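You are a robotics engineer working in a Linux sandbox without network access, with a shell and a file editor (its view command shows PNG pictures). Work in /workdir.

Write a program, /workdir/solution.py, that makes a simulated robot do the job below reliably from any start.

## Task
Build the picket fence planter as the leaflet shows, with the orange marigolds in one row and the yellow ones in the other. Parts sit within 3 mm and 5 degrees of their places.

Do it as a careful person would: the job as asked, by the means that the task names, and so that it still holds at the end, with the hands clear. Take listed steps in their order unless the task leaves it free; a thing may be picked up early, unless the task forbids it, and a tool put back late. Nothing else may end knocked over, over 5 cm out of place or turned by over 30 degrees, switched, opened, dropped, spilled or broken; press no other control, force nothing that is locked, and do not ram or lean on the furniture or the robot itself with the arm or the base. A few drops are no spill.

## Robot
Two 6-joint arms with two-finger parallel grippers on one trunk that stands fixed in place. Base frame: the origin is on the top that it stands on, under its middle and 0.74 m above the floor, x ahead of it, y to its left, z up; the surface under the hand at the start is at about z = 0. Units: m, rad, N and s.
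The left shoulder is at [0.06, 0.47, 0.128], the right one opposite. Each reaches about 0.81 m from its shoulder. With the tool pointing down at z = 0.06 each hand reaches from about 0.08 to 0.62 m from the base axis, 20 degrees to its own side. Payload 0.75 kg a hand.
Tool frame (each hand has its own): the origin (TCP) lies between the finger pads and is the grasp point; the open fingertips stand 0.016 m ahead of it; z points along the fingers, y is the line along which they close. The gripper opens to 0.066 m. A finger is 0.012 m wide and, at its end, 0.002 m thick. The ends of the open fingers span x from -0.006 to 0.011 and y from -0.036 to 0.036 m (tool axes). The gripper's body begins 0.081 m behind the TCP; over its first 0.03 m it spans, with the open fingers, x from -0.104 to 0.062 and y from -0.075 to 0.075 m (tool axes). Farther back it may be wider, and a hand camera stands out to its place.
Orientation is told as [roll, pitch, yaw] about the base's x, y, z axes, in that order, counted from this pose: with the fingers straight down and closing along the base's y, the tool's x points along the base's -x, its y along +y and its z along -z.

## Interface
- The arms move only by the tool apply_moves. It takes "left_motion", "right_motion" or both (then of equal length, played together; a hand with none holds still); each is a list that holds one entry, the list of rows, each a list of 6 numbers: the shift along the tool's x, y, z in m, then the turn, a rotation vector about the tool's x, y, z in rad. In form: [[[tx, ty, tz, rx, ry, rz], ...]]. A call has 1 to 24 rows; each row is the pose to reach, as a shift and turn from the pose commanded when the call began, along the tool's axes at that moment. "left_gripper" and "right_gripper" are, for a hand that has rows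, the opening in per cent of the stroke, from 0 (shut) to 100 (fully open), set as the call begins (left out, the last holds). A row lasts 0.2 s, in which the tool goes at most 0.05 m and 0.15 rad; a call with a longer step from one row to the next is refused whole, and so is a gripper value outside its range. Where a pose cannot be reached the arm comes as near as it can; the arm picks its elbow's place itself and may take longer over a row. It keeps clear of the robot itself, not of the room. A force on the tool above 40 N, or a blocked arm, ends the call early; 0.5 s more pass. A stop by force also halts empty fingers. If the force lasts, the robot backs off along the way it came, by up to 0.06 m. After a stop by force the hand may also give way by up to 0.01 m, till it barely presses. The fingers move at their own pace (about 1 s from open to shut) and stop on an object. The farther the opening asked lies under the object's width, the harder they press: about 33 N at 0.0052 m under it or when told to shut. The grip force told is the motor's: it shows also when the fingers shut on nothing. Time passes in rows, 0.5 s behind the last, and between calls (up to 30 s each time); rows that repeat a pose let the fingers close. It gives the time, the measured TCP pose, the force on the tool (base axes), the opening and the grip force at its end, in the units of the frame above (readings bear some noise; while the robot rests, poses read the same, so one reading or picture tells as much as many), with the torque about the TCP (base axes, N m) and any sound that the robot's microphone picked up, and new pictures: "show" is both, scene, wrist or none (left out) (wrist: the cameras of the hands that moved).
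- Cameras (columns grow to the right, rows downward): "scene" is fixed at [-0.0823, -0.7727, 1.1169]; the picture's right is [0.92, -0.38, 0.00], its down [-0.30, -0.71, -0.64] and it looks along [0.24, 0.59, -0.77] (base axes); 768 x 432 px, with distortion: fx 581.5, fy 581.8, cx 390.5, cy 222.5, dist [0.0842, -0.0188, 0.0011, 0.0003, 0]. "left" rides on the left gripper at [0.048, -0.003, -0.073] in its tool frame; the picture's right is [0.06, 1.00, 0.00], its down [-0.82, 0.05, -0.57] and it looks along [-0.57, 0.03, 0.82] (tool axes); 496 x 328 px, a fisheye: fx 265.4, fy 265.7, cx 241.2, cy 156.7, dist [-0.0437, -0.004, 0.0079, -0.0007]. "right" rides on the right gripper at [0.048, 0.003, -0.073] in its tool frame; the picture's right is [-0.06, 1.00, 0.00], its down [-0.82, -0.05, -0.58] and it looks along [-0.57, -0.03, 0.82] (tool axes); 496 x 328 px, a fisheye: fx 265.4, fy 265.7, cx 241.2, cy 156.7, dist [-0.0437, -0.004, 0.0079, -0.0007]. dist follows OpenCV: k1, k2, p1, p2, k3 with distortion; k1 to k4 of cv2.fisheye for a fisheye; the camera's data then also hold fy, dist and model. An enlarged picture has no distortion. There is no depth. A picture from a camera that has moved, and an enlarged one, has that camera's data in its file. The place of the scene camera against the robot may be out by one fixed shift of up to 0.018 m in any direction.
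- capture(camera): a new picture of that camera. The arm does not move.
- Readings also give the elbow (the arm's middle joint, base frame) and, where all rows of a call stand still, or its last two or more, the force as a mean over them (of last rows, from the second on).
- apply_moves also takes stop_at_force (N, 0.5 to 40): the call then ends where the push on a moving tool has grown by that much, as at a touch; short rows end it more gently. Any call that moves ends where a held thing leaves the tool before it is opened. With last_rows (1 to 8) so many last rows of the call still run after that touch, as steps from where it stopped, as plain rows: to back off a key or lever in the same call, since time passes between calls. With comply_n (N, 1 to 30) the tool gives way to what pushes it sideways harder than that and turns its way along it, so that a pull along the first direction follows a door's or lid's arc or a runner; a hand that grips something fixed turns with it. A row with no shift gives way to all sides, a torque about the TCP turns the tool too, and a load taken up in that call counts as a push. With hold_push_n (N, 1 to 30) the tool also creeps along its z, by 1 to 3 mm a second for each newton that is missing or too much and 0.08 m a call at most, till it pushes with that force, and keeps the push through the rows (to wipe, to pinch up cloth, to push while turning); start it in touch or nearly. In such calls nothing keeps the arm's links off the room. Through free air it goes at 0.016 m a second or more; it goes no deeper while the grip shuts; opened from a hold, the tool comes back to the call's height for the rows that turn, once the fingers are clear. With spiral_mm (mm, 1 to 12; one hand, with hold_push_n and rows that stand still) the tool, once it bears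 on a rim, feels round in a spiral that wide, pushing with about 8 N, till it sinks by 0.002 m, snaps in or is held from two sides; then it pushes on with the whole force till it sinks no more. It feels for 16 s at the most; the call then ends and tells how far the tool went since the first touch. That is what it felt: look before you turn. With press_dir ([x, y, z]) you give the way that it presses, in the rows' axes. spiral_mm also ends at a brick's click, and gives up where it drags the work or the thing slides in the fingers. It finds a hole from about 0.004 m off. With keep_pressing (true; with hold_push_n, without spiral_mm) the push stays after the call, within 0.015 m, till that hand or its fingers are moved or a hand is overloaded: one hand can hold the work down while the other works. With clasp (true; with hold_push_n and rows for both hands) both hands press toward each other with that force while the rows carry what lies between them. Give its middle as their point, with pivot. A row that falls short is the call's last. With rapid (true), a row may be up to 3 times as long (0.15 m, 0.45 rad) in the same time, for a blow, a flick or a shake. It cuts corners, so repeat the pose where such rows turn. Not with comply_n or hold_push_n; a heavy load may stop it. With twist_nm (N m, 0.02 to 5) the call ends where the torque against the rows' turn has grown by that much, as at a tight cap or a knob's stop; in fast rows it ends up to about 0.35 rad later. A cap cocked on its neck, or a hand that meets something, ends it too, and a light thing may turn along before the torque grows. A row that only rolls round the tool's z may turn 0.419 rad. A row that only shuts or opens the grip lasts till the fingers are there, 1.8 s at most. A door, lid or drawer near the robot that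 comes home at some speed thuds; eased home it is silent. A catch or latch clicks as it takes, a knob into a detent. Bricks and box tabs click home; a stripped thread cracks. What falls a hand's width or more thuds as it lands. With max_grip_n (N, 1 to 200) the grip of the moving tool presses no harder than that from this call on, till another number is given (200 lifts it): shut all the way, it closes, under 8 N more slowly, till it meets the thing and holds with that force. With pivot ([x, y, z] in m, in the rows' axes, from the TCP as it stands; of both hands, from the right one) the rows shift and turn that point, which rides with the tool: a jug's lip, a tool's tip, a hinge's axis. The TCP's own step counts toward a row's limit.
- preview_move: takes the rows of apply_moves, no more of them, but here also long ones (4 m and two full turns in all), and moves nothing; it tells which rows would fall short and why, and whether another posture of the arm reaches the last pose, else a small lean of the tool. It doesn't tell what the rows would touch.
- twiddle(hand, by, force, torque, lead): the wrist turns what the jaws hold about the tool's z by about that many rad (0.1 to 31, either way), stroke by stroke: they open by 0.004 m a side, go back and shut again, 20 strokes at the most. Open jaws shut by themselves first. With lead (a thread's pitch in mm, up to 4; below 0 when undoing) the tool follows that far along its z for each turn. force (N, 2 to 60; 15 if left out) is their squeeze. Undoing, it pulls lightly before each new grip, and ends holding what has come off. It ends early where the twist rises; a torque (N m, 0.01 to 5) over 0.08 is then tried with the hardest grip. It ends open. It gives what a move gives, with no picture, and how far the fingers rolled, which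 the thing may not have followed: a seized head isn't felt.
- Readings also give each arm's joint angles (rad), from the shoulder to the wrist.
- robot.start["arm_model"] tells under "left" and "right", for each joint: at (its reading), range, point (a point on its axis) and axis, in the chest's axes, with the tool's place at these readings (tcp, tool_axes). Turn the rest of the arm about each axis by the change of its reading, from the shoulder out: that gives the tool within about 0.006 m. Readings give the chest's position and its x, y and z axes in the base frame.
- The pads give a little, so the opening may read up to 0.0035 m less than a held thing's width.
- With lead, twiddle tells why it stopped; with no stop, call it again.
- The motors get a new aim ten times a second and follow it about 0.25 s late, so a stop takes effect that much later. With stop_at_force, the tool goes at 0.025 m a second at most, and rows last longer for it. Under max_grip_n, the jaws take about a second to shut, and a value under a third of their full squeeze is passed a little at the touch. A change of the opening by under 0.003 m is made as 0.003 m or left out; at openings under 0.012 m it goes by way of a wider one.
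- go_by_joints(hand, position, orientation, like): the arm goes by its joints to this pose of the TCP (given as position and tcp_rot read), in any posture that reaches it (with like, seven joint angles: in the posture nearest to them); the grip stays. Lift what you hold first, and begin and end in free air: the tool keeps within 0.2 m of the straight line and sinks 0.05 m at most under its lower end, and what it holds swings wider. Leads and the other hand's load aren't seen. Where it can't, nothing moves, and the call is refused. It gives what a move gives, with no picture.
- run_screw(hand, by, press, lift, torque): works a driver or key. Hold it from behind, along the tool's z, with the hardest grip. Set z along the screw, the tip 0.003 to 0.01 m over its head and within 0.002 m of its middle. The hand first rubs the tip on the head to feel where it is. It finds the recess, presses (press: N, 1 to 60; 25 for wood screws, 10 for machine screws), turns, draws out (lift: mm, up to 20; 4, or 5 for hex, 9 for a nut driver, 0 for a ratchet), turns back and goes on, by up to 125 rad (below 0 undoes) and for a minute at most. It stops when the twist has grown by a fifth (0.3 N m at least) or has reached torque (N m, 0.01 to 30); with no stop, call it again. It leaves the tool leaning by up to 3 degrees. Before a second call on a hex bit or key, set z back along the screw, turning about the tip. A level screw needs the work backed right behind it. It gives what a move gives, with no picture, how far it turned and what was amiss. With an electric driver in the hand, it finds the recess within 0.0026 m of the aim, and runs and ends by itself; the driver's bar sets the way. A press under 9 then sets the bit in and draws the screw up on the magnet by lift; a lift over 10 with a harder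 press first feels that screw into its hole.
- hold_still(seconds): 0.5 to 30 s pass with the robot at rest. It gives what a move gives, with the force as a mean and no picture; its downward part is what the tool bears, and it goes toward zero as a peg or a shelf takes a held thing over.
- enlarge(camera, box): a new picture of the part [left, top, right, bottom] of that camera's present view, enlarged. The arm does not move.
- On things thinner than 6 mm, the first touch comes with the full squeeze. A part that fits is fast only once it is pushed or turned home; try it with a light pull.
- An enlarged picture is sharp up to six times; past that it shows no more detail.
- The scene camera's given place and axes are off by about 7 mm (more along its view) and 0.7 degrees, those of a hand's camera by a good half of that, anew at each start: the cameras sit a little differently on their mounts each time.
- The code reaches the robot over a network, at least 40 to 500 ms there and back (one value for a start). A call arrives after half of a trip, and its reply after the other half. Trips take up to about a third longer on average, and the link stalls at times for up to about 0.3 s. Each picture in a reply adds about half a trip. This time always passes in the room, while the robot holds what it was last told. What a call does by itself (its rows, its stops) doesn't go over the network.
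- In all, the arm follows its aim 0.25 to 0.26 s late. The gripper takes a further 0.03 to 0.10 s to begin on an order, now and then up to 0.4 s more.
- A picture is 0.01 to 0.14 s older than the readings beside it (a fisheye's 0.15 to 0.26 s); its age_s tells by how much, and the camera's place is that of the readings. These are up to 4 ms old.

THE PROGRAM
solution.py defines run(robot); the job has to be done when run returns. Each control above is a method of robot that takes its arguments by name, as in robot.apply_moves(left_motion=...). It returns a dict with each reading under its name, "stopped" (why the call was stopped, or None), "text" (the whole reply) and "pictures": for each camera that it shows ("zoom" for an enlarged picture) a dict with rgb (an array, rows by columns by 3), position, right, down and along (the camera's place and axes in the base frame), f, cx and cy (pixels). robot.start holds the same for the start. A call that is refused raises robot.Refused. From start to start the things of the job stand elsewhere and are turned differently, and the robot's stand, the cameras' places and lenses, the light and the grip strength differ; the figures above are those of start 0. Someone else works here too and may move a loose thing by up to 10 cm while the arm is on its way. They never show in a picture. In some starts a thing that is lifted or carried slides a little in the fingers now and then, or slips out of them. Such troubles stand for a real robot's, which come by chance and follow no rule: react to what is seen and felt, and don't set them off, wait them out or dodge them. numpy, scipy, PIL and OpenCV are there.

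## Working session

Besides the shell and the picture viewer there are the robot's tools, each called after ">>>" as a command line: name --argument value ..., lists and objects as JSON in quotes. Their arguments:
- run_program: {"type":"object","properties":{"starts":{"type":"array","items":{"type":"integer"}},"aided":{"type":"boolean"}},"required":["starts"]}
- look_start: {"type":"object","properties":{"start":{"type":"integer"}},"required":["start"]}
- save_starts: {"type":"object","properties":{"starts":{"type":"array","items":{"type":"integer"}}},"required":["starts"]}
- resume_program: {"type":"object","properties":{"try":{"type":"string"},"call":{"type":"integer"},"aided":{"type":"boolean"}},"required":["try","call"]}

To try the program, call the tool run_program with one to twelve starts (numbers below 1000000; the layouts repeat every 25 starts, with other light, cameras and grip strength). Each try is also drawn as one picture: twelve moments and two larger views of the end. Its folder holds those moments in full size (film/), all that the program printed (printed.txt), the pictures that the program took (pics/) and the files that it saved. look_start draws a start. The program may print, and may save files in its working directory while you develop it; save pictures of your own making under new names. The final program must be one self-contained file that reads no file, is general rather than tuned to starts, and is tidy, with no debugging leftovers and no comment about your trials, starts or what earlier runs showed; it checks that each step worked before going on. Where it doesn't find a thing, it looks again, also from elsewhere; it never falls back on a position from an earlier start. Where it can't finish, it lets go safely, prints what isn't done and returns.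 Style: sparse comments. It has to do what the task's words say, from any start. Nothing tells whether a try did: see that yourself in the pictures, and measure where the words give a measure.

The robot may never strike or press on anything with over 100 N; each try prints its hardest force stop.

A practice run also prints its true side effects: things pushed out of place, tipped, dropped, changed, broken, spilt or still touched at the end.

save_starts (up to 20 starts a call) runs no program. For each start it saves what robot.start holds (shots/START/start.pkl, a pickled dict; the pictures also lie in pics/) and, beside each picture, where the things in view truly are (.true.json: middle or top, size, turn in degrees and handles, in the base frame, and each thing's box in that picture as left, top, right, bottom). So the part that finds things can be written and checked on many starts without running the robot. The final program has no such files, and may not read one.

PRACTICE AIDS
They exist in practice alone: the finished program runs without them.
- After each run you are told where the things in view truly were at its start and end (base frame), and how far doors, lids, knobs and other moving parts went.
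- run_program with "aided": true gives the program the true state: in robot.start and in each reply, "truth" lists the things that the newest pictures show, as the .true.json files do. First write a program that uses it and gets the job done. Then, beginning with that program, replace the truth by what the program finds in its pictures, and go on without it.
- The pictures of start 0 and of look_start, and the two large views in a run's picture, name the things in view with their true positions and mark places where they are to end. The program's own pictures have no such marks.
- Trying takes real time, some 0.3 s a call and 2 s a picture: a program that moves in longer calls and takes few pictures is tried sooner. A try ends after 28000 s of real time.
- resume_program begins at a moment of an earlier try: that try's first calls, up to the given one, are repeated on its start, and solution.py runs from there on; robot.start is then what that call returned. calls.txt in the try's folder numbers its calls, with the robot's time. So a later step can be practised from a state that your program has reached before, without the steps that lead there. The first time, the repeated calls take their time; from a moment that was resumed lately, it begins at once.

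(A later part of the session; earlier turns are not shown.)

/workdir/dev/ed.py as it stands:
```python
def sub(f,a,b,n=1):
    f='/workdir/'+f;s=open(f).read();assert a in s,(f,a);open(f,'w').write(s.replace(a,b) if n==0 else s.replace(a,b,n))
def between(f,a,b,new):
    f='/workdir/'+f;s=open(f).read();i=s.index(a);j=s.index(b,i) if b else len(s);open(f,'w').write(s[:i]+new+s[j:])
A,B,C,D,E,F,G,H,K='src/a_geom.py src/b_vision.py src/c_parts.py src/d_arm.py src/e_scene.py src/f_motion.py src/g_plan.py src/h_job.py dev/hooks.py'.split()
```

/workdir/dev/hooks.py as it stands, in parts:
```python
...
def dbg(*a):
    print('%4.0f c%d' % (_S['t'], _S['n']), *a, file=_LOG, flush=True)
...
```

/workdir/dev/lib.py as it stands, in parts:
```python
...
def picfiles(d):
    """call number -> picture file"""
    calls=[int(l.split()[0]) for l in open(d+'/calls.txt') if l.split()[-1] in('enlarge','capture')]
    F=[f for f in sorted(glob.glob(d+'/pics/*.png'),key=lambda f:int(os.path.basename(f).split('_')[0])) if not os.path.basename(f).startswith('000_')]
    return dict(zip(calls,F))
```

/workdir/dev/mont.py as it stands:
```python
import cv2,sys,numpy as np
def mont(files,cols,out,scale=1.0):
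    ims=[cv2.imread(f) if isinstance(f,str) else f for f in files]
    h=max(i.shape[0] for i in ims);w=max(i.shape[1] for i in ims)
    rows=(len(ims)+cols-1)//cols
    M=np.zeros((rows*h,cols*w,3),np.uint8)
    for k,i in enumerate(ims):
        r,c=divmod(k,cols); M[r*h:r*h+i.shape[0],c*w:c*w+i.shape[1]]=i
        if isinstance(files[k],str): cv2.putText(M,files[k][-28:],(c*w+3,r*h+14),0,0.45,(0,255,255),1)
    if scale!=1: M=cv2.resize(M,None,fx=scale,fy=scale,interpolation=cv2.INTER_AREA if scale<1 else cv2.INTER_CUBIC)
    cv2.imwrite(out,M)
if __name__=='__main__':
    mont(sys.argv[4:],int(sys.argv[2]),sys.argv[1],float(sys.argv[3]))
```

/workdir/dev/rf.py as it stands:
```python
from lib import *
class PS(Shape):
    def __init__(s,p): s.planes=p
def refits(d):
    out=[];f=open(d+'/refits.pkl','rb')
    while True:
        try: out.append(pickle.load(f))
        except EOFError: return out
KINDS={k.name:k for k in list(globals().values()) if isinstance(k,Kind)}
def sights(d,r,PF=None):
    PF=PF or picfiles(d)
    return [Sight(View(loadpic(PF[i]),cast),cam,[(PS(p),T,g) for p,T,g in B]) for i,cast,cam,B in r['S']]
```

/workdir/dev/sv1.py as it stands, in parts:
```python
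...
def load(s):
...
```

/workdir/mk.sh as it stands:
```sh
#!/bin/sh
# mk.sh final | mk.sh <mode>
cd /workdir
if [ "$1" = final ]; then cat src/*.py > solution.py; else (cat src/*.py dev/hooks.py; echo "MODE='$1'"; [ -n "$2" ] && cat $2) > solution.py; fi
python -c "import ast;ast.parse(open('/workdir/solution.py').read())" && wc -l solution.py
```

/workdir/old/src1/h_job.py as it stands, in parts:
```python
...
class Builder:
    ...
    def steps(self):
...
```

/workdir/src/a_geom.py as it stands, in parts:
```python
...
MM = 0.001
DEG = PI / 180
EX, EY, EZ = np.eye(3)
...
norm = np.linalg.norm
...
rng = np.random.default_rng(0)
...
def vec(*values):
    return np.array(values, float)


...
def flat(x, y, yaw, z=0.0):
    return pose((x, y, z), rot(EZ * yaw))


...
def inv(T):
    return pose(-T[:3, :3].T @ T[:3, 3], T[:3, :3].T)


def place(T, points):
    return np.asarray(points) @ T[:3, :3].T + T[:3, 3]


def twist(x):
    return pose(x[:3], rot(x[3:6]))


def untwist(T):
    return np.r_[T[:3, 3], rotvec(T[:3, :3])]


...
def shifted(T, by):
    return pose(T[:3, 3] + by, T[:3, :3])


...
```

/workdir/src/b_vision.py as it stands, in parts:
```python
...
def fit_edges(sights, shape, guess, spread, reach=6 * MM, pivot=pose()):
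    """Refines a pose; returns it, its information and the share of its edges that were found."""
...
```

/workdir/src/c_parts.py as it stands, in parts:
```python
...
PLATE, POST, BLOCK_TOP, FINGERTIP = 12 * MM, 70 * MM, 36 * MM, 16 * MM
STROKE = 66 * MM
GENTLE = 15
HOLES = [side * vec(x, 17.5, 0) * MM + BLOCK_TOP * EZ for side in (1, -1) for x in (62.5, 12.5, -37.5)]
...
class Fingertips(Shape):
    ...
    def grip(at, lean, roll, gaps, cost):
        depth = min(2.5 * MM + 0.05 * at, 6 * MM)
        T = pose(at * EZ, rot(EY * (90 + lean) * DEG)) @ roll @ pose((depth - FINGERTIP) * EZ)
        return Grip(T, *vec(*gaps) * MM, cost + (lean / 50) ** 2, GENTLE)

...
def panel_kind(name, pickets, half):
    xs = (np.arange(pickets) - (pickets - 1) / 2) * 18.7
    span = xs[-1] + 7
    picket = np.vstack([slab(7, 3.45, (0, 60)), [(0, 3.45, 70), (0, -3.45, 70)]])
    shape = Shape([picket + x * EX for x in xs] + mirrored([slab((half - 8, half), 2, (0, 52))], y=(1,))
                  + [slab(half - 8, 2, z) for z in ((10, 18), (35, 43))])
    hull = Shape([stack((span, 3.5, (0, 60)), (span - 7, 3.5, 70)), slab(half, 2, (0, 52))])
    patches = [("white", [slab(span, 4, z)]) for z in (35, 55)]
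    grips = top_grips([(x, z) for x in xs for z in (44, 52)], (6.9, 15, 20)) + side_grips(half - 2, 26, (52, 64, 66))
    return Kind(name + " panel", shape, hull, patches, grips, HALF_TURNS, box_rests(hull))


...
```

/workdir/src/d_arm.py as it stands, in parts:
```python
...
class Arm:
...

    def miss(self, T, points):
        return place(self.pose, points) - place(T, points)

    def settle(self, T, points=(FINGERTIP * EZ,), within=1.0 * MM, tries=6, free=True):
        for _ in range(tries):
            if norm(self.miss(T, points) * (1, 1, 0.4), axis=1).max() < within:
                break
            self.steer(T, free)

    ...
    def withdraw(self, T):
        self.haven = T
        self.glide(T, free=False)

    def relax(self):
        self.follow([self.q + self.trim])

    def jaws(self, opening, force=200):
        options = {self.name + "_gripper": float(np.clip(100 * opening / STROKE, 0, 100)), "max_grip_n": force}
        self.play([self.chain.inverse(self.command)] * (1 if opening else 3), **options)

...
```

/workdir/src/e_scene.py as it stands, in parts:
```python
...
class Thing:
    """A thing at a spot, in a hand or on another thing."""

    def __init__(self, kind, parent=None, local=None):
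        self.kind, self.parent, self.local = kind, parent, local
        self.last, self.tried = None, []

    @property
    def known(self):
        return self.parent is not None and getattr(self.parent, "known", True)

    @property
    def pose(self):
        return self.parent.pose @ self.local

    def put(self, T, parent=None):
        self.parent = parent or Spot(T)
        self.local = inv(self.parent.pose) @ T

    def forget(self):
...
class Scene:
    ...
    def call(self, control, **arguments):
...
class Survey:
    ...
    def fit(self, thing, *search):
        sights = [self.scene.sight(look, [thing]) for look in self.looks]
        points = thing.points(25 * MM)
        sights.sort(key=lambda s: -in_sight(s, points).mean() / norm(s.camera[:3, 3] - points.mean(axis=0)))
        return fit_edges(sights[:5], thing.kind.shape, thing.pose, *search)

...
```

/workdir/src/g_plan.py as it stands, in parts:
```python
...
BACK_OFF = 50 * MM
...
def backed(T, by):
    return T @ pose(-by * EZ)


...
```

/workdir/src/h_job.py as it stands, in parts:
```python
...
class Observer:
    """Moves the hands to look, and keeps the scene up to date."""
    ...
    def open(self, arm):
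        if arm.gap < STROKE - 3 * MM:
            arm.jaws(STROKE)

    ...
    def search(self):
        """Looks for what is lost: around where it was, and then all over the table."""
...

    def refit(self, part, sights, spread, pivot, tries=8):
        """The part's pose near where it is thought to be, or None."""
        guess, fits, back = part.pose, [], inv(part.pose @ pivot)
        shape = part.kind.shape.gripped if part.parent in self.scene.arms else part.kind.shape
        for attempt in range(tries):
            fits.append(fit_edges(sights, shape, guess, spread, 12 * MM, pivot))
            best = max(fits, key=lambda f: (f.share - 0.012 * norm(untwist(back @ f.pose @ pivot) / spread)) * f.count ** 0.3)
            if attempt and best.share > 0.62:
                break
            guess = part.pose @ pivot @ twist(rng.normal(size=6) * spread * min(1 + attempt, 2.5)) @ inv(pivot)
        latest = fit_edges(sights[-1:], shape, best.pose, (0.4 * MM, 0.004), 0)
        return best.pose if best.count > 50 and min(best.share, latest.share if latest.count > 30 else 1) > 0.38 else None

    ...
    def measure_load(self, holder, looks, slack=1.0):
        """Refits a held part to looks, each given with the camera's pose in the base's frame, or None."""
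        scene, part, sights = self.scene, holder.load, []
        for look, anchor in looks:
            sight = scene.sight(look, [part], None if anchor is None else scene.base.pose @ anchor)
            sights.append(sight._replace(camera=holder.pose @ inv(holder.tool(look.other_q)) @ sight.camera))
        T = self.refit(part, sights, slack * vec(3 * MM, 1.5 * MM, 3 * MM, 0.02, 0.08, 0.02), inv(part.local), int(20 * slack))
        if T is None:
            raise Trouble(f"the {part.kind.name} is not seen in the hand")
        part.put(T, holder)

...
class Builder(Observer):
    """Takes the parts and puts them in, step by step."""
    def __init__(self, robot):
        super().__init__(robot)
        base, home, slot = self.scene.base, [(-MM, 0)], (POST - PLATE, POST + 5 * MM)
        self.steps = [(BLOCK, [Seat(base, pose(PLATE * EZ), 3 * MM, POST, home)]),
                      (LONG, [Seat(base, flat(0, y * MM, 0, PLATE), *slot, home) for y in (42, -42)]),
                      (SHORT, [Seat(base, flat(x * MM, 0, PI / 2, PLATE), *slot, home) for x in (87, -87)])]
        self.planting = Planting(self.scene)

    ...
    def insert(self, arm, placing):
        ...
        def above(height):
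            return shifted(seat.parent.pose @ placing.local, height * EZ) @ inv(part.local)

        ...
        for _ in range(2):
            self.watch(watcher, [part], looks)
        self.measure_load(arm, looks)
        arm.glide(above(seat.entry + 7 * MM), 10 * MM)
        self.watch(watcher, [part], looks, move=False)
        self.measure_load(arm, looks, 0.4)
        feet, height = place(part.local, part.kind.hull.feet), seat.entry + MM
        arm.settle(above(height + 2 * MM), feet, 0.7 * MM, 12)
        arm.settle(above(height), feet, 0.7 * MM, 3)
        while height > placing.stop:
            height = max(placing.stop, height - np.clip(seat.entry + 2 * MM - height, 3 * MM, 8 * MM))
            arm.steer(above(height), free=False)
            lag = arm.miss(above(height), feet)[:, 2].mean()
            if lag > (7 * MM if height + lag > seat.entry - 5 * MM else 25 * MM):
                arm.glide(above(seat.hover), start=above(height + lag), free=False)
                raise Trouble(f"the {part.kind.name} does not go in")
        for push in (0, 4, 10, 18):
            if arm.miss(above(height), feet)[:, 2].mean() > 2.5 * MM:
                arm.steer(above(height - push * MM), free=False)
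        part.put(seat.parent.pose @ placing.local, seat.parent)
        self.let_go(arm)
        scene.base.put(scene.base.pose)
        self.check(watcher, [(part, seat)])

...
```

```bash
cd /workdir/dev && python - <<'E'
from ed import *
between(H,'    def refit(self','        latest = fit_edges','''    def refit(self, part, sights, spread, pivot, tries=8, sag=0.0):
        """The part's pose near where it is thought to be, or up to sag below that; else None."""
        guess, fits, back = part.pose, [], inv(part.pose @ pivot)
        shape = part.kind.shape.gripped if part.parent in self.scene.arms else part.kind.shape

        def merit(fit):
            return (fit.share - 0.012 * norm(untwist(back @ fit.pose @ pivot) / spread)) * fit.count ** 0.3

        for attempt in range(tries):
            fits.append(fit_edges(sights, shape, guess, spread, 12 * MM, pivot))
            best = max(fits, key=merit)
            if attempt and best.share > 0.62:
                break
            guess = part.pose @ pivot @ twist(rng.normal(size=6) * spread * min(1 + attempt, 2.5)) @ inv(pivot)
            if sag and attempt % 3 == 1:
                guess = shifted(part.pose, -sag * (0.618 * (attempt // 3 + 1) % 1) * EZ)
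        if part in self.scene.panels:
            fits += [fit_edges(sights, shape, best.pose @ pose(x * EX), spread, 0, pivot) for x in (PICKET_PITCH, -PICKET_PITCH)]
            best = max(fits, key=merit)
''')
sub(H,'''        T = self.refit(part, sights, slack * vec(3 * MM, 1.5 * MM, 3 * MM, 0.02, 0.08, 0.02), inv(part.local), int(20 * slack))
''','''        spread = slack * vec(3 * MM, 1.5 * MM, 3 * MM, 0.02, 0.08, 0.02)
        T = self.refit(part, sights, spread, inv(part.local), int(24 * slack), slack * 25 * MM)
''')
sub(C,'STROKE = 66 * MM\n','PICKET_PITCH = 18.7 * MM\nSTROKE = 66 * MM\n')
sub(C,'(pickets - 1) / 2) * 18.7','(pickets - 1) / 2) * PICKET_PITCH / MM')
sub(H,'(POST - PLATE, POST + 5 * MM)','(POST - PLATE, POST + 15 * MM)')
sub(H,'3 * MM, POST, home)','3 * MM, POST + 10 * MM, home)')
sub(H,'''        arm.settle(above(height), feet, 0.7 * MM, 3)
''','''        arm.settle(above(height), feet, 0.7 * MM, 3)
        arm.settle(above(height), feet, 1.6 * MM, 4)
''')
sub(H,'''            if lag > (7 * MM if height + lag > seat.entry - 5 * MM else 25 * MM):
''','''            at_mouth = height + lag > seat.entry - 5 * MM
            if lag > (7 if at_mouth else 11 if arm.presses else 25) * MM:
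''')
sub(H,'''            if arm.miss(above(height), feet)[:, 2].mean() > 2.5 * MM:
''','''            if arm.miss(above(height), feet)[:, 2].mean() > 2.5 * MM and not arm.presses:
''')
sub(D,'''    def miss(self, T, points):''','''    @property
    def presses(self):
        return self.windup[1] > 0.055

    def miss(self, T, points):''')
E
cat > t84.py <<'E'
from rf import *
import types
d='/workdir/runs/022_start84';PF=picfiles(d)
for r in refits(d):
    if r['n'] in (170,):
        for k in range(4):
            part=Thing(KINDS[r['kind']]);part.put(r['pose']);S=sights(d,r,PF)
            o=types.SimpleNamespace(scene=types.SimpleNamespace(arms=[part.parent],panels=[part]))
            T=Observer.refit(o,part,S,*r['a'][:2],24,.025);print(r['n'],(untwist(inv(r['pose'])@T)*1000).round(1),fit_edges(S,part.kind.shape,T,(.001,.01),0).share)
E
python t84.py
```

```text
170 [  0.5   0.7 -17.    7.1  -7.2   5. ] 0.7049918390343349
170 [  0.5   0.7 -17.    7.   -7.2   5. ] 0.7050005264204389
170 [  0.5   0.7 -17.    7.1  -7.2   5. ] 0.7050133457291207
170 [  0.5   0.7 -17.    7.1  -7.2   5. ] 0.7049973896277647
```

```bash
cd /workdir; cat dev/sq.py dev/rs.py; python - <<'E'
import glob,re,numpy as np
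for col in ('orange','yellow'):
    A=[];B=[]
    for f in glob.glob('runs/02[12]_start*/dbg.txt'):
        L=[l for l in open(f) if 'check' in l]
        for i,l in enumerate(L):
            m=re.search(r'check %s marigold OK.*\[(.*)\]'%col,l)
            if m:
                x=np.array(m[1].split(),float)
                (A if 'SEATED '+col in L[min(i+1,len(L)-1)] else B).append(x)
    A=np.array(A);B=np.array(B)
    print(col,len(A),'lean deg hist 0..6',np.histogram(np.degrees(np.hypot(A[:,3],A[:,4])/1000),np.arange(0,6.1,.5))[0])
    print('  later change',len(B),np.histogram(np.degrees(np.hypot(B[:,3],B[:,4])/1000),np.arange(0,6.1,.5))[0])
E
```

```text
from rf import *
T=[]
for s in (46,50,53,55,56,60,73,74):
    d='/workdir/runs/021_start%d'%s;PF=picfiles(d);o=[];mn=[]
    for r in [r for r in refits(d) if r['who']=='measure_load' and 'mari' in r['kind'] and len(r['S'])==2][-3:]:
        S=sights(d,r,PF);res=[];k=KINDS[r['kind']].shape
        for fl in (1,.9,.85,.8,.75,.7):
            sh=Stalk(k.colour,round(k.heart/MM+13.5),fl)
            f=fit_edges(S,sh,r['pose'],r['a'][0],6*MM,r['a'][1]);res.append(f.share)
            if fl==.8:
                one=[fit_edges([x],sh,f.pose,(.4*MM,.004),0).share for x in S];mn.append(min(one));T.append((min(one),draw(S[np.argmin(one)],[(sh,f.pose)],r=6)))
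        o.append(res)
    print(s,np.round(np.mean(o,axis=0),2),np.round(mn,2))
T.sort(key=lambda t:t[0]);mont([t[1] for t in T[:4]]+[cv2.imread("/workdir/runs/021_start54/fit005.jpg")[:,k*496:k*496+496] for k in (0,1)],3,"/workdir/pics/m.png",.9)
# rs.py RUN START state.pkl [more.py] : builds solution.py that restores that state (use with resume_program)
from st import *
import base64
d='/workdir/runs/%s_start%s'%tuple(sys.argv[1:3])
d0=d if not os.environ.get('ORIG') else '/workdir/runs/%s_start%s'%(os.environ['ORIG'],sys.argv[2])
F=Fake(d0);casts=[View(F.start['pictures'][h]).table_colour() for h in('left','right')]
start={k:v for k,v in loadlog(d0)[0][2].items()}
def plain(x):
    if isinstance(x,np.ndarray): return x.tolist()
    if isinstance(x,np.generic): return x.item()
    if isinstance(x,dict): return {k:plain(v) for k,v in x.items()}
    if isinstance(x,(list,tuple)): return [plain(v) for v in x]
    return x
blob=plain((start,casts,pickle.load(open(d+'/'+sys.argv[3],'rb'))))
open('/workdir/dev/_resume.py','w').write('_START,_CASTS,_ST=%r\n'%(blob,)+'''
_init=Builder.__init__
def _bi(s,robot):
    now=robot.start;robot.start=_START;it=iter(_CASTS);View.table_colour=lambda v:next(it)
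    for p in _START['pictures'].values(): p['rgb']=np.zeros((328,496,3),np.uint8)
    _init(s,robot);sc=s.scene;_S['b']=s;s.calibrated=True
    for t,T in zip(sc.things,_ST['things']):
        if T is None: t.parent=None
        else: t.put(np.array(T),t.parent if isinstance(t.parent,Thing) and t.parent.known and norm(t.pose-T)<.2 else None)
    spot=Spot(pose((.3,0,0)))
    for a,(e,eye),(q,gap,load,grip) in zip(sc.arms,_ST['arms'],_ST['q']):
        a.eye=np.array(eye);a.calibrate(np.array(e));a.q=np.array(q)
        if load is not None: a.load=sc.things[load];a.grip=Grip(np.array(grip[0]),*grip[1:]);a.load.put(a.load.pose,a)
        a.read(now);a.command=a.reading;a.adrift=True;n=0
        while n<10:
            q=a.solve(pose(vec(.3,a.side*.1,.25)+rng.normal(size=3)*.08,rot(rng.normal(size=3)*(.4,.4,1))@DOWN))
            if q is not None: n+=1;sc.marks.append(Mark(a,q,spot,inv(a.tool(q)@a.eye)@spot.pose,np.diag(np.repeat([.4*MM,.003],3)**-2.)))
    for a in sc.arms:
        a.command=shifted(a.reading,.004*EZ);a.realign()
    _after(s)
def _after(s): pass
Builder.__init__=_bi
'''+(open(sys.argv[4]).read() if len(sys.argv)>4 else ''))
os.system('/workdir/mk.sh full /workdir/dev/_resume.py')
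orange 71 lean deg hist 0..6 [ 0  0  0  2  3 16 27 14  9  0  0  0]
  later change 81 [21 13 14  4 10  8  4  3  2  1  1  0]
yellow 69 lean deg hist 0..6 [ 0  0  1  1  5 12 17 16 11  5  1  0]
  later change 75 [37 18  9  4  0  1  2  2  1  0  1  0]
```

```bash
cd /workdir && cat dev/lay.py | head -20; f=$(ls shots/9/pics/*scene*.true.json | head -1); python - <<E
import json
d=json.load(open("$f"))
d=d if isinstance(d,list) else d.get('things',d)
for t in d:
    if 'mari' in t['name'] or 'block' in t['name']: print(t)
E
```

```text
import json,sys,glob,pickle,cv2,numpy as np
sys.path.insert(0,'dev')
from mont import mont
def truth(s):
    th={}
    for c in ['scene','left','right']:
        for t in json.load(open(f'/workdir/shots/{s}/pics/000_{c}.true.json'))['things']:
            th[(t['name'],tuple(t['centre']))]=t
    return list(th.values())
if __name__=='__main__':
  ims=[]
  S=300
  def px(p): return (int((0.6-p[1])*S),int((0.85-p[0])*S))
  for s in range(25):
    im=np.full((280,360,3),60,np.uint8)
    n=0;odd=[]
    T=truth(s)
    for t in sorted(T,key=lambda t:'mari' in t['name']):
        c=np.array(t['centre'][:2]);a=np.radians(t['yaw']);u=np.array([np.cos(a),np.sin(a)]);v=np.array([-u[1],u[0]])
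        if 'mari' in t['name']:
{'name': 'stem block', 'centre': [0.223, -0.004, 0.018], 'size': [0.15, 0.056, 0.036], 'yaw': -71.0, 'tilt': 0, 'foot_top_z': [0.0, 0.036], 'box': [389, 223, 443, 285]}
{'name': 'plastic marigold', 'centre': [0.269, 0.169, 0.091], 'size': [0.036, 0.036, 0.11], 'yaw': 44.0, 'tilt': 151, 'foot_top_z': [0.032, 0.15], 'box': [326, 239, 353, 277]}
{'name': 'plastic marigold', 'centre': [0.472, -0.018, 0.011], 'size': [0.036, 0.036, 0.14], 'yaw': -152.0, 'tilt': 83, 'foot_top_z': [-0.016, 0.037], 'box': [339, 181, 368, 215]}
{'name': 'plastic marigold', 'centre': [0.225, 0.302, 0.011], 'size': [0.036, 0.036, 0.11], 'yaw': 80.0, 'tilt': 82, 'foot_top_z': [-0.018, 0.04], 'box': [286, 303, 317, 348]}
{'name': 'plastic marigold', 'centre': [0.287, -0.364, 0.011], 'size': [0.036, 0.036, 0.14], 'yaw': 127.0, 'tilt': 83, 'foot_top_z': [-0.016, 0.037], 'box': [477, 163, 530, 183]}
{'name': 'plastic marigold', 'centre': [0.305, -0.259, 0.011], 'size': [0.036, 0.036, 0.11], 'yaw': -104.0, 'tilt': 82, 'foot_top_z': [-0.018, 0.04], 'box': [459, 179, 486, 204]}
{'name': 'plastic marigold', 'centre': [0.476, -0.136, 0.011], 'size': [0.036, 0.036, 0.14], 'yaw': -165.0, 'tilt': 83, 'foot_top_z': [-0.016, 0.037], 'box': [372, 164, 407, 192]}
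```

```bash
cd /workdir && cat > dev/x2.py <<'E'
_i0=Builder.__init__
def _i1(s,r):
    _i0(s,r);s.steps=s.steps[:1]
    s.planting.seats=[x._replace(stops=[(-0.5*MM,0)]) for x in s.planting.seats]
Builder.__init__=_i1
def _tru(s,tag):
    T=s.scene.robot.capture(camera='scene')['truth']
    for a in ('left','right'): T=T+s.scene.robot.capture(camera=a)['truth']
    b=[t for t in T if t['name']=='stem block']
    if not b: return
    B=flat(*b[0]['centre'][:2],b[0]['yaw']*DEG);o={}
    for t in T:
        if 'mari' in t['name'] and t['tilt']<20:
            p=place(inv(B),t['centre']);k=int(np.argmin([norm((p-h)[:2]) for h in HOLES]))
            o[k]='%s z%.0f t%s y%s'%(((p-HOLES[k])[:2]*1000).round(1),p[2]*1000,t['tilt'],t['yaw'])
    dbg('TRUTH',tag,sorted(o.items()))
_N=[0]
def _lg(s,arm):
    fl=arm.load in s.scene.flowers and arm.load.parent is s.scene.block
    arm.relax()
    if fl: _tru(s,'held')
    arm.jaws(arm.grip.loose);arm.load=None
    if fl:
        _tru(s,'open')
        for w in (3,15):
            s.scene.call('hold_still',seconds=w);_tru(s,'+%d'%w)
    arm.withdraw(backed(arm.pose,BACK_OFF))
    if fl:
        _tru(s,'away');_N[0]+=1
        if _N[0]==3:
            for _ in range(4):
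                for _ in range(3): s.scene.call('hold_still',seconds=30)
                _tru(s,'+90')
            raise KeyboardInterrupt
Builder.let_go=_lg
E
./mk.sh full dev/x2.py
```

```text
2112 solution.py
```

>>> run_program --starts '[4,6,7,8]' --aided true

```text
start 4: the program ran to its end; ended at 925 s after 390 calls; force stops 0; side effects: none; picture: runs/023_start4/film.png
truly, at the start (base frame, m): planter base middle [0.389, -0.158, 0.035], turned -86.0 degrees; stem block middle [0.239, -0.129, 0.018], turned -107.0 degrees; long fence panel middle [0.336, 0.177, 0.043], turned -126.0 degrees; long fence panel middle [0.381, 0.144, 0.043], turned -126.0 degrees; short fence panel middle [0.457, -0.431, 0.043], turned -79.0 degrees; short fence panel middle [0.511, -0.42, 0.043], turned -79.0 degrees; plastic marigold middle [0.493, 0.048, 0.011], turned 119.0 degrees; plastic marigold middle [0.528, -0.227, 0.011], turned 21.0 degrees; plastic marigold middle [0.548, -0.103, 0.012], turned -163.0 degrees; plastic marigold middle [0.093, -0.221, 0.011], turned -12.0 degrees; plastic marigold middle [0.509, -0.325, 0.011], turned -129.0 degrees; plastic marigold middle [0.241, -0.5, 0.01], turned 69.0 degrees; flower stand middle [0.345, 0.015, 0.02], turned 0.0 degrees; long panel holder middle [0.359, 0.161, 0.01], turned -126.0 degrees; flower stand middle [0.345, -0.315, 0.02], turned 0.0 degrees; short panel holder middle [0.484, -0.426, 0.01], turned -79.0 degrees
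truly, at the end (base frame, m): planter base middle [0.389, -0.158, 0.035], turned -86.0 degrees; stem block middle [0.39, -0.157, 0.03], turned 94.0 degrees; long fence panel middle [0.336, 0.177, 0.043], turned -126.0 degrees; long fence panel middle [0.381, 0.144, 0.043], turned -126.0 degrees; short fence panel middle [0.457, -0.431, 0.043], turned -79.0 degrees; short fence panel middle [0.511, -0.42, 0.043], turned -79.0 degrees; plastic marigold middle [0.493, 0.048, 0.011], turned 119.0 degrees; plastic marigold middle [0.409, -0.22, 0.082], turned 55.0 degrees; plastic marigold middle [0.545, -0.104, 0.011], turned -163.0 degrees; plastic marigold middle [0.404, -0.121, 0.082], turned 84.0 degrees; plastic marigold middle [0.509, -0.325, 0.011], turned -129.0 degrees; plastic marigold middle [0.41, -0.17, 0.082], turned 49.0 degrees; flower stand middle [0.345, 0.015, 0.02], turned 0.0 degrees; flower stand middle [0.345, -0.315, 0.02], turned 0.0 degrees; long panel holder middle [0.359, 0.161, 0.01], turned -126.0 degrees; leaflet middle [0.701, -0.206, 0.133], turned -93.0 degrees

start 6: the program ran to its end; ended at 1060 s after 392 calls; force stops 0; side effects: none; picture: runs/023_start6/film.png
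truly, at the start (base frame, m): planter base middle [0.438, -0.058, 0.035], turned 7.0 degrees; stem block middle [0.285, -0.036, 0.018], turned 87.0 degrees; long fence panel middle [0.418, 0.267, 0.043], turned -70.0 degrees; long fence panel middle [0.47, 0.286, 0.043], turned -70.0 degrees; short fence panel middle [0.369, -0.318, 0.043], turned -116.0 degrees; short fence panel middle [0.42, -0.343, 0.043], turned -116.0 degrees; plastic marigold middle [0.24, 0.223, 0.012], turned 141.0 degrees; plastic marigold middle [0.135, -0.021, 0.01], turned 16.0 degrees; plastic marigold middle [0.513, 0.06, 0.011], turned 175.0 degrees; plastic marigold middle [0.526, -0.173, 0.011], turned 7.0 degrees; plastic marigold middle [0.125, -0.222, 0.011], turned -129.0 degrees; plastic marigold middle [0.55, -0.332, 0.01], turned 102.0 degrees; flower stand middle [0.345, 0.115, 0.02], turned 0.0 degrees; long panel holder middle [0.444, 0.277, 0.01], turned -70.0 degrees; flower stand middle [0.345, -0.215, 0.02], turned 0.0 degrees; short panel holder middle [0.394, -0.33, 0.01], turned -116.0 degrees
truly, at the end (base frame, m): planter base middle [0.438, -0.058, 0.035], turned 7.0 degrees; stem block middle [0.438, -0.057, 0.03], turned 6.0 degrees; long fence panel middle [0.418, 0.267, 0.043], turned -70.0 degrees; long fence panel middle [0.47, 0.286, 0.043], turned -70.0 degrees; short fence panel middle [0.369, -0.318, 0.043], turned -116.0 degrees; short fence panel middle [0.42, -0.343, 0.043], turned -116.0 degrees; plastic marigold middle [0.24, 0.223, 0.012], turned 141.0 degrees; plastic marigold middle [0.446, -0.041, 0.082], turned -23.0 degrees; plastic marigold middle [0.513, 0.06, 0.011], turned 175.0 degrees; plastic marigold middle [0.501, -0.036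, 0.082], turned 144.0 degrees; plastic marigold middle [0.125, -0.222, 0.011], turned -129.0 degrees; plastic marigold middle [0.4, -0.047, 0.082], turned 82.0 degrees; flower stand middle [0.345, -0.215, 0.02], turned 0.0 degrees; flower stand middle [0.345, 0.115, 0.02], turned 0.0 degrees; leaflet middle [0.696, -0.031, 0.133], turned -86.0 degrees; long panel holder middle [0.444, 0.277, 0.01], turned -70.0 degrees

start 7: the program ran to its end; ended at 924 s after 391 calls; force stops 0; side effects: none; picture: runs/023_start7/film.png
truly, at the start (base frame, m): planter base middle [0.461, -0.051, 0.035], turned -122.0 degrees; stem block middle [0.296, -0.096, 0.018], turned -96.0 degrees; long fence panel middle [0.247, 0.281, 0.043], turned -123.0 degrees; long fence panel middle [0.294, 0.25, 0.043], turned -123.0 degrees; short fence panel middle [0.459, -0.357, 0.043], turned -84.0 degrees; short fence panel middle [0.515, -0.351, 0.043], turned -84.0 degrees; plastic marigold middle [0.17, -0.089, 0.012], turned 122.0 degrees; plastic marigold middle [0.287, 0.029, 0.01], turned -93.0 degrees; plastic marigold middle [0.215, 0.079, 0.011], turned -130.0 degrees; plastic marigold middle [0.52, -0.214, 0.01], turned -79.0 degrees; plastic marigold middle [0.178, -0.357, 0.011], turned 52.0 degrees; plastic marigold middle [0.116, -0.201, 0.011], turned 64.0 degrees; flower stand middle [0.307, 0.123, 0.02], turned -4.0 degrees; flower stand middle [0.35, -0.22, 0.02], turned 3.0 degrees; long panel holder middle [0.27, 0.265, 0.01], turned -123.0 degrees; short panel holder middle [0.487, -0.354, 0.01], turned -84.0 degrees
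truly, at the end (base frame, m): planter base middle [0.462, -0.05, 0.035], turned -122.0 degrees; stem block middle [0.462, -0.05, 0.03], turned -123.0 degrees; long fence panel middle [0.247, 0.281, 0.043], turned -123.0 degrees; long fence panel middle [0.294, 0.25, 0.043], turned -123.0 degrees; short fence panel middle [0.459, -0.357, 0.043], turned -84.0 degrees; short fence panel middle [0.515, -0.351, 0.043], turned -84.0 degrees; plastic marigold middle [0.168, -0.086, 0.011], turned 122.0 degrees; plastic marigold middle [0.494, -0.029, 0.082], turned 57.0 degrees; plastic marigold middle [0.215, 0.079, 0.011], turned -130.0 degrees; plastic marigold middle [0.444, -0.113, 0.082], turned -33.0 degrees; plastic marigold middle [0.178, -0.357, 0.011], turned 52.0 degrees; plastic marigold middle [0.469, -0.072, 0.082], turned 62.0 degrees; flower stand middle [0.35, -0.22, 0.02], turned 3.0 degrees; flower stand middle [0.307, 0.123, 0.02], turned -4.0 degrees; leaflet middle [0.698, 0.059, 0.133], turned -89.0 degrees; short panel holder middle [0.487, -0.354, 0.01], turned -84.0 degrees

start 8: the program ran to its end; ended at 990 s after 384 calls; force stops 0; side effects: none; picture: runs/023_start8/film.png
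truly, at the start (base frame, m): planter base middle [0.426, -0.001, 0.035], turned 155.0 degrees; stem block middle [0.225, -0.013, 0.018], turned 133.0 degrees; long fence panel middle [0.301, 0.335, 0.043], turned -92.0 degrees; long fence panel middle [0.357, 0.332, 0.043], turned -92.0 degrees; short fence panel middle [0.356, -0.292, 0.043], turned -104.0 degrees; short fence panel middle [0.41, -0.306, 0.043], turned -104.0 degrees; plastic marigold middle [0.142, 0.21, 0.011], turned 122.0 degrees; plastic marigold middle [0.497, 0.385, 0.01], turned 21.0 degrees; plastic marigold middle [0.466, 0.161, 0.011], turned 103.0 degrees; plastic marigold middle [0.21, -0.356, 0.01], turned 13.0 degrees; plastic marigold middle [0.43, -0.152, 0.011], turned 12.0 degrees; plastic marigold middle [0.221, -0.223, 0.01], turned 70.0 degrees; flower stand middle [0.295, -0.165, 0.02], turned 0.0 degrees; flower stand middle [0.295, 0.165, 0.02], turned 0.0 degrees; short panel holder middle [0.383, -0.299, 0.01], turned -104.0 degrees; long panel holder middle [0.329, 0.333, 0.01], turned -92.0 degrees
truly, at the end (base frame, m): planter base middle [0.426, -0.001, 0.035], turned 155.0 degrees; stem block middle [0.426, -0.001, 0.03], turned 155.0 degrees; long fence panel middle [0.301, 0.335, 0.043], turned -92.0 degrees; long fence panel middle [0.357, 0.332, 0.043], turned -92.0 degrees; short fence panel middle [0.356, -0.292, 0.043], turned -104.0 degrees; short fence panel middle [0.41, -0.306, 0.043], turned -104.0 degrees; plastic marigold middle [0.142, 0.21, 0.011], turned 122.0 degrees; plastic marigold middle [0.488, -0.009, 0.082], turned 21.0 degrees; plastic marigold middle [0.466, 0.161, 0.011], turned 103.0 degrees; plastic marigold middle [0.401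, 0.029, 0.082], turned 78.0 degrees; plastic marigold middle [0.43, -0.152, 0.011], turned 12.0 degrees; plastic marigold middle [0.446, 0.012, 0.082], turned 109.0 degrees; flower stand middle [0.295, 0.165, 0.02], turned 0.0 degrees; flower stand middle [0.295, -0.165, 0.02], turned 0.0 degrees; long panel holder middle [0.329, 0.333, 0.01], turned -92.0 degrees; leaflet middle [0.662, 0.011, 0.133], turned -89.0 degrees
```

```bash
cd /workdir; for s in 4 6 7 8; do echo == $s; grep "TRUTH\|TROUBLE" runs/023_start$s/dbg.txt | sed "s/TRUTH //; s/ z70//g; s/['(),]//g; s/  */ /g" | cut -c1-130; done
```

```text
== 4
 319 c195 held [3 [ 0.1 -0.2] z82 t1 y55.0]
 321 c199 open [3 [-2.7 3. ] z82 t4 y55.0]
 325 c203 +3 [3 [-2.7 3. ] z82 t4 y55.0]
 340 c207 +15 [3 [-2.7 3. ] z82 t4 y55.0]
 345 c215 away [3 [-2.7 3. ] z82 t4 y55.0]
 422 c268 held [3 [-2.7 3. ] z82 t4 y55.0 4 [0.3 0.3] z82 t0 y49.0]
 424 c272 open [3 [-2.7 3. ] z82 t4 y55.0 4 [-2.9 -1.5] z82 t3 y49.0]
 427 c276 +3 [3 [-2.7 3. ] z82 t4 y55.0 4 [-2.9 -1.5] z82 t3 y49.0]
 443 c280 +15 [3 [-2.7 3. ] z82 t4 y55.0 4 [-2.9 -1.5] z82 t3 y49.0]
 448 c288 away [3 [-2.7 3. ] z82 t4 y55.0 4 [-2.9 -1.5] z82 t3 y49.0]
 530 c346 held [3 [-1.7 2.9] z82 t4 y55.0 4 [-1.9 -1.5] z82 t3 y49.0 5 [ 1.4 -0.3] z83 t0 y84.0]
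 532 c350 open [3 [-1.7 2.9] z82 t4 y55.0 4 [-1.9 -1.5] z82 t3 y49.0 5 [-2.6 1. ] z82 t3 y84.0]
 536 c354 +3 [3 [-1.7 2.9] z82 t4 y55.0 4 [-1.9 -1.5] z82 t3 y49.0 5 [-2.6 1. ] z82 t3 y84.0]
 552 c358 +15 [3 [-1.7 2.9] z82 t4 y55.0 4 [-1.9 -1.5] z82 t3 y49.0 5 [-2.6 1. ] z82 t3 y84.0]
 557 c366 away [3 [-1.7 2.9] z82 t4 y55.0 4 [-1.9 -1.5] z82 t3 y49.0 5 [-2.6 1. ] z82 t3 y84.0]
 649 c372 +90 [3 [-1.7 2.9] z82 t4 y55.0 4 [-1.9 -1.5] z82 t3 y49.0 5 [-2.6 1. ] z82 t3 y84.0]
 741 c378 +90 [3 [-1.7 2.9] z82 t4 y55.0 4 [-1.9 -1.5] z82 t3 y49.0 5 [-2.6 1. ] z82 t3 y84.0]
 833 c384 +90 [3 [-1.7 2.9] z82 t4 y55.0 4 [-1.9 -1.5] z82 t3 y49.0 5 [-2.6 1. ] z82 t3 y84.0]
 925 c390 +90 [3 [-1.7 2.9] z82 t4 y55.0 4 [-1.9 -1.5] z82 t3 y49.0 5 [-2.6 1. ] z82 t3 y84.0]
== 6
 388 c195 held [0 [-0.9 0.1] z82 t1 y144.0]
 391 c199 open [0 [-0.3 -3. ] z82 t3 y144.0]
 396 c203 +3 [0 [-0.3 -3. ] z82 t3 y144.0]
 414 c207 +15 [0 [-0.3 -3. ] z82 t3 y144.0]
 422 c215 away [0 [-0.3 -3. ] z82 t3 y144.0]
 522 c272 held [0 [ 0.7 -3.1] z82 t3 y144.0 1 [0.9 1. ] z83 t0 y-23.0]
 524 c276 open [0 [ 0.7 -3.1] z82 t3 y144.0 1 [-2.5 -1.6] z82 t3 y-23.0]
 530 c280 +3 [0 [ 0.7 -3.1] z82 t3 y144.0 1 [-2.5 -1.6] z82 t3 y-23.0]
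 547 c284 +15 [0 [ 0.7 -3.1] z82 t3 y144.0 1 [-2.5 -1.6] z82 t3 y-23.0]
 556 c292 away [0 [ 0.7 -3.1] z82 t3 y144.0 1 [-2.5 -1.6] z82 t3 y-23.0]
 648 c348 held [0 [ 2.3 -3.2] z82 t4 y144.0 1 [-2.9 -2.4] z82 t3 y-23.0 2 [0.2 0.5] z83 t0 y83.0]
 651 c352 open [0 [ 2.3 -3.2] z82 t4 y144.0 1 [-2.9 -2.4] z82 t3 y-23.0 2 [ 0.8 -3.6] z82 t3 y82.0]
 656 c356 +3 [0 [ 2.3 -3.2] z82 t4 y144.0 1 [-2.9 -2.4] z82 t3 y-23.0 2 [ 0.8 -3.6] z82 t3 y82.0]
 674 c360 +15 [0 [ 2.3 -3.2] z82 t4 y144.0 1 [-2.9 -2.4] z82 t3 y-23.0 2 [ 0.8 -3.6] z82 t3 y82.0]
 682 c368 away [0 [ 2.3 -3.2] z82 t4 y144.0 1 [-2.9 -2.4] z82 t3 y-23.0 2 [ 0.8 -3.6] z82 t3 y82.0]
 776 c374 +90 [0 [ 2.3 -3.2] z82 t4 y144.0 1 [-2.9 -2.4] z82 t3 y-23.0 2 [ 0.8 -3.6] z82 t3 y82.0]
 870 c380 +90 [0 [ 2.3 -3.2] z82 t4 y144.0 1 [-2.9 -2.4] z82 t3 y-23.0 2 [ 0.8 -3.6] z82 t3 y82.0]
 964 c386 +90 [0 [ 2.3 -3.2] z82 t4 y144.0 1 [-2.9 -2.4] z82 t3 y-23.0 2 [ 0.8 -3.6] z82 t3 y82.0]
1058 c392 +90 [0 [ 2.3 -3.2] z82 t4 y144.0 1 [-2.9 -2.4] z82 t3 y-23.0 2 [ 0.8 -3.6] z82 t3 y82.0]
== 7
 315 c195 held [2 [-0.9 -0.7] z83 t0 y58.0]
 316 c199 open [2 [2.2 0.1] z82 t2 y56.0]
 320 c203 +3 [2 [2.2 0.1] z82 t2 y56.0]
 336 c207 +15 [2 [2.2 0.1] z82 t2 y56.0]
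 341 c215 away [2 [2.2 0.1] z82 t2 y56.0]
 424 c270 held [0 [ 0.9 -1.3] z82 t0 y-33.0 2 [ 1.6 -2.6] z82 t3 y57.0]
 426 c274 open [0 [0.1 1.7] z82 t3 y-33.0 2 [ 1.6 -2.6] z82 t3 y57.0]
 430 c278 +3 [0 [0.1 1.7] z82 t3 y-33.0 2 [ 1.6 -2.6] z82 t3 y57.0]
 445 c282 +15 [0 [0.1 1.7] z82 t3 y-33.0 2 [ 1.6 -2.6] z82 t3 y57.0]
 451 c290 away [0 [0.1 1.7] z82 t3 y-33.0 2 [ 1.6 -2.6] z82 t3 y57.0]
 529 c347 held [0 [0.1 1.7] z82 t3 y-33.0 1 [-0.1 0.1] z84 t0 y63.0 2 [ 2.5 -2.1] z82 t3 y57.0]
 531 c351 open [0 [0.1 1.7] z82 t3 y-33.0 1 [2.1 0.4] z82 t2 y62.0 2 [ 2.5 -2.1] z82 t3 y57.0]
 534 c355 +3 [0 [0.1 1.7] z82 t3 y-33.0 1 [2.1 0.4] z82 t2 y62.0 2 [ 2.5 -2.1] z82 t3 y57.0]
 550 c359 +15 [0 [0.1 1.7] z82 t3 y-33.0 1 [2.1 0.4] z82 t2 y62.0 2 [ 2.5 -2.1] z82 t3 y57.0]
 556 c367 away [0 [0.1 1.7] z82 t3 y-33.0 1 [2.1 0.4] z82 t2 y62.0 2 [ 2.5 -2.1] z82 t3 y57.0]
 648 c373 +90 [0 [0.1 1.7] z82 t3 y-33.0 1 [2.1 0.4] z82 t2 y62.0 2 [ 2.5 -2.1] z82 t3 y57.0]
 740 c379 +90 [0 [0.1 1.7] z82 t3 y-33.0 1 [2.1 0.4] z82 t2 y62.0 2 [ 2.5 -2.1] z82 t3 y57.0]
 831 c385 +90 [0 [0.1 1.7] z82 t3 y-33.0 1 [2.1 0.4] z82 t2 y62.0 2 [ 2.5 -2.1] z82 t3 y57.0]
 923 c391 +90 [0 [0.1 1.7] z82 t3 y-33.0 1 [2.1 0.4] z82 t2 y62.0 2 [ 2.5 -2.1] z82 t3 y57.0]
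== 8
 348 c187 held [3 [-0.2 0.4] z82 t0 y20.0]
 350 c191 open [3 [ 2.9 -1.5] z82 t4 y21.0]
 354 c195 +3 [3 [ 2.9 -1.5] z82 t4 y21.0]
 371 c199 +15 [3 [ 2.9 -1.5] z82 t4 y21.0]
 378 c207 away [3 [ 2.9 -1.5] z82 t4 y21.0]
 472 c265 held [3 [ 2.9 -1.5] z82 t4 y21.0 4 [-1.8 0.9] z82 t1 y109.0]
 474 c269 open [3 [ 2.9 -1.5] z82 t4 y21.0 4 [-1. -3.2] z82 t3 y109.0]
 478 c273 +3 [3 [ 2.9 -1.5] z82 t4 y21.0 4 [-1. -3.2] z82 t3 y109.0]
 495 c277 +15 [3 [ 2.9 -1.5] z82 t4 y21.0 4 [-1. -3.2] z82 t3 y109.0]
 502 c285 away [3 [ 2.9 -1.5] z82 t4 y21.0 4 [-1. -3.2] z82 t3 y109.0]
 587 c340 held [3 [ 2.9 -1.5] z82 t4 y21.0 4 [-0.1 -2.7] z82 t3 y109.0 5 [-0.4 -0.5] z82 t0 y78.0]
 589 c344 open [3 [ 2.9 -1.5] z82 t4 y21.0 4 [-0.1 -2.7] z82 t3 y109.0 5 [-2.2 0.9] z82 t2 y78.0]
 594 c348 +3 [3 [ 2.9 -1.5] z82 t4 y21.0 4 [-0.1 -2.7] z82 t3 y109.0 5 [-2.2 0.9] z82 t2 y78.0]
 610 c352 +15 [3 [ 2.9 -1.5] z82 t4 y21.0 4 [-0.1 -2.7] z82 t3 y109.0 5 [-2.2 0.9] z82 t2 y78.0]
 617 c360 away [3 [ 2.9 -1.5] z82 t4 y21.0 4 [-0.1 -2.7] z82 t3 y109.0 5 [-2.2 0.9] z82 t2 y78.0]
 710 c366 +90 [3 [ 2.9 -1.5] z82 t4 y21.0 4 [-0.1 -2.7] z82 t3 y109.0 5 [-2.2 0.9] z82 t2 y78.0]
 803 c372 +90 [3 [ 2.9 -1.5] z82 t4 y21.0 4 [-0.1 -2.7] z82 t3 y109.0 5 [-2.2 0.9] z82 t2 y78.0]
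 896 c378 +90 [3 [ 2.9 -1.5] z82 t4 y21.0 4 [-0.1 -2.7] z82 t3 y109.0 5 [-2.2 0.9] z82 t2 y78.0]
 989 c384 +90 [3 [ 2.9 -1.5] z82 t4 y21.0 4 [-0.1 -2.7] z82 t3 y109.0 5 [-2.2 0.9] z82 t2 y78.0]
```

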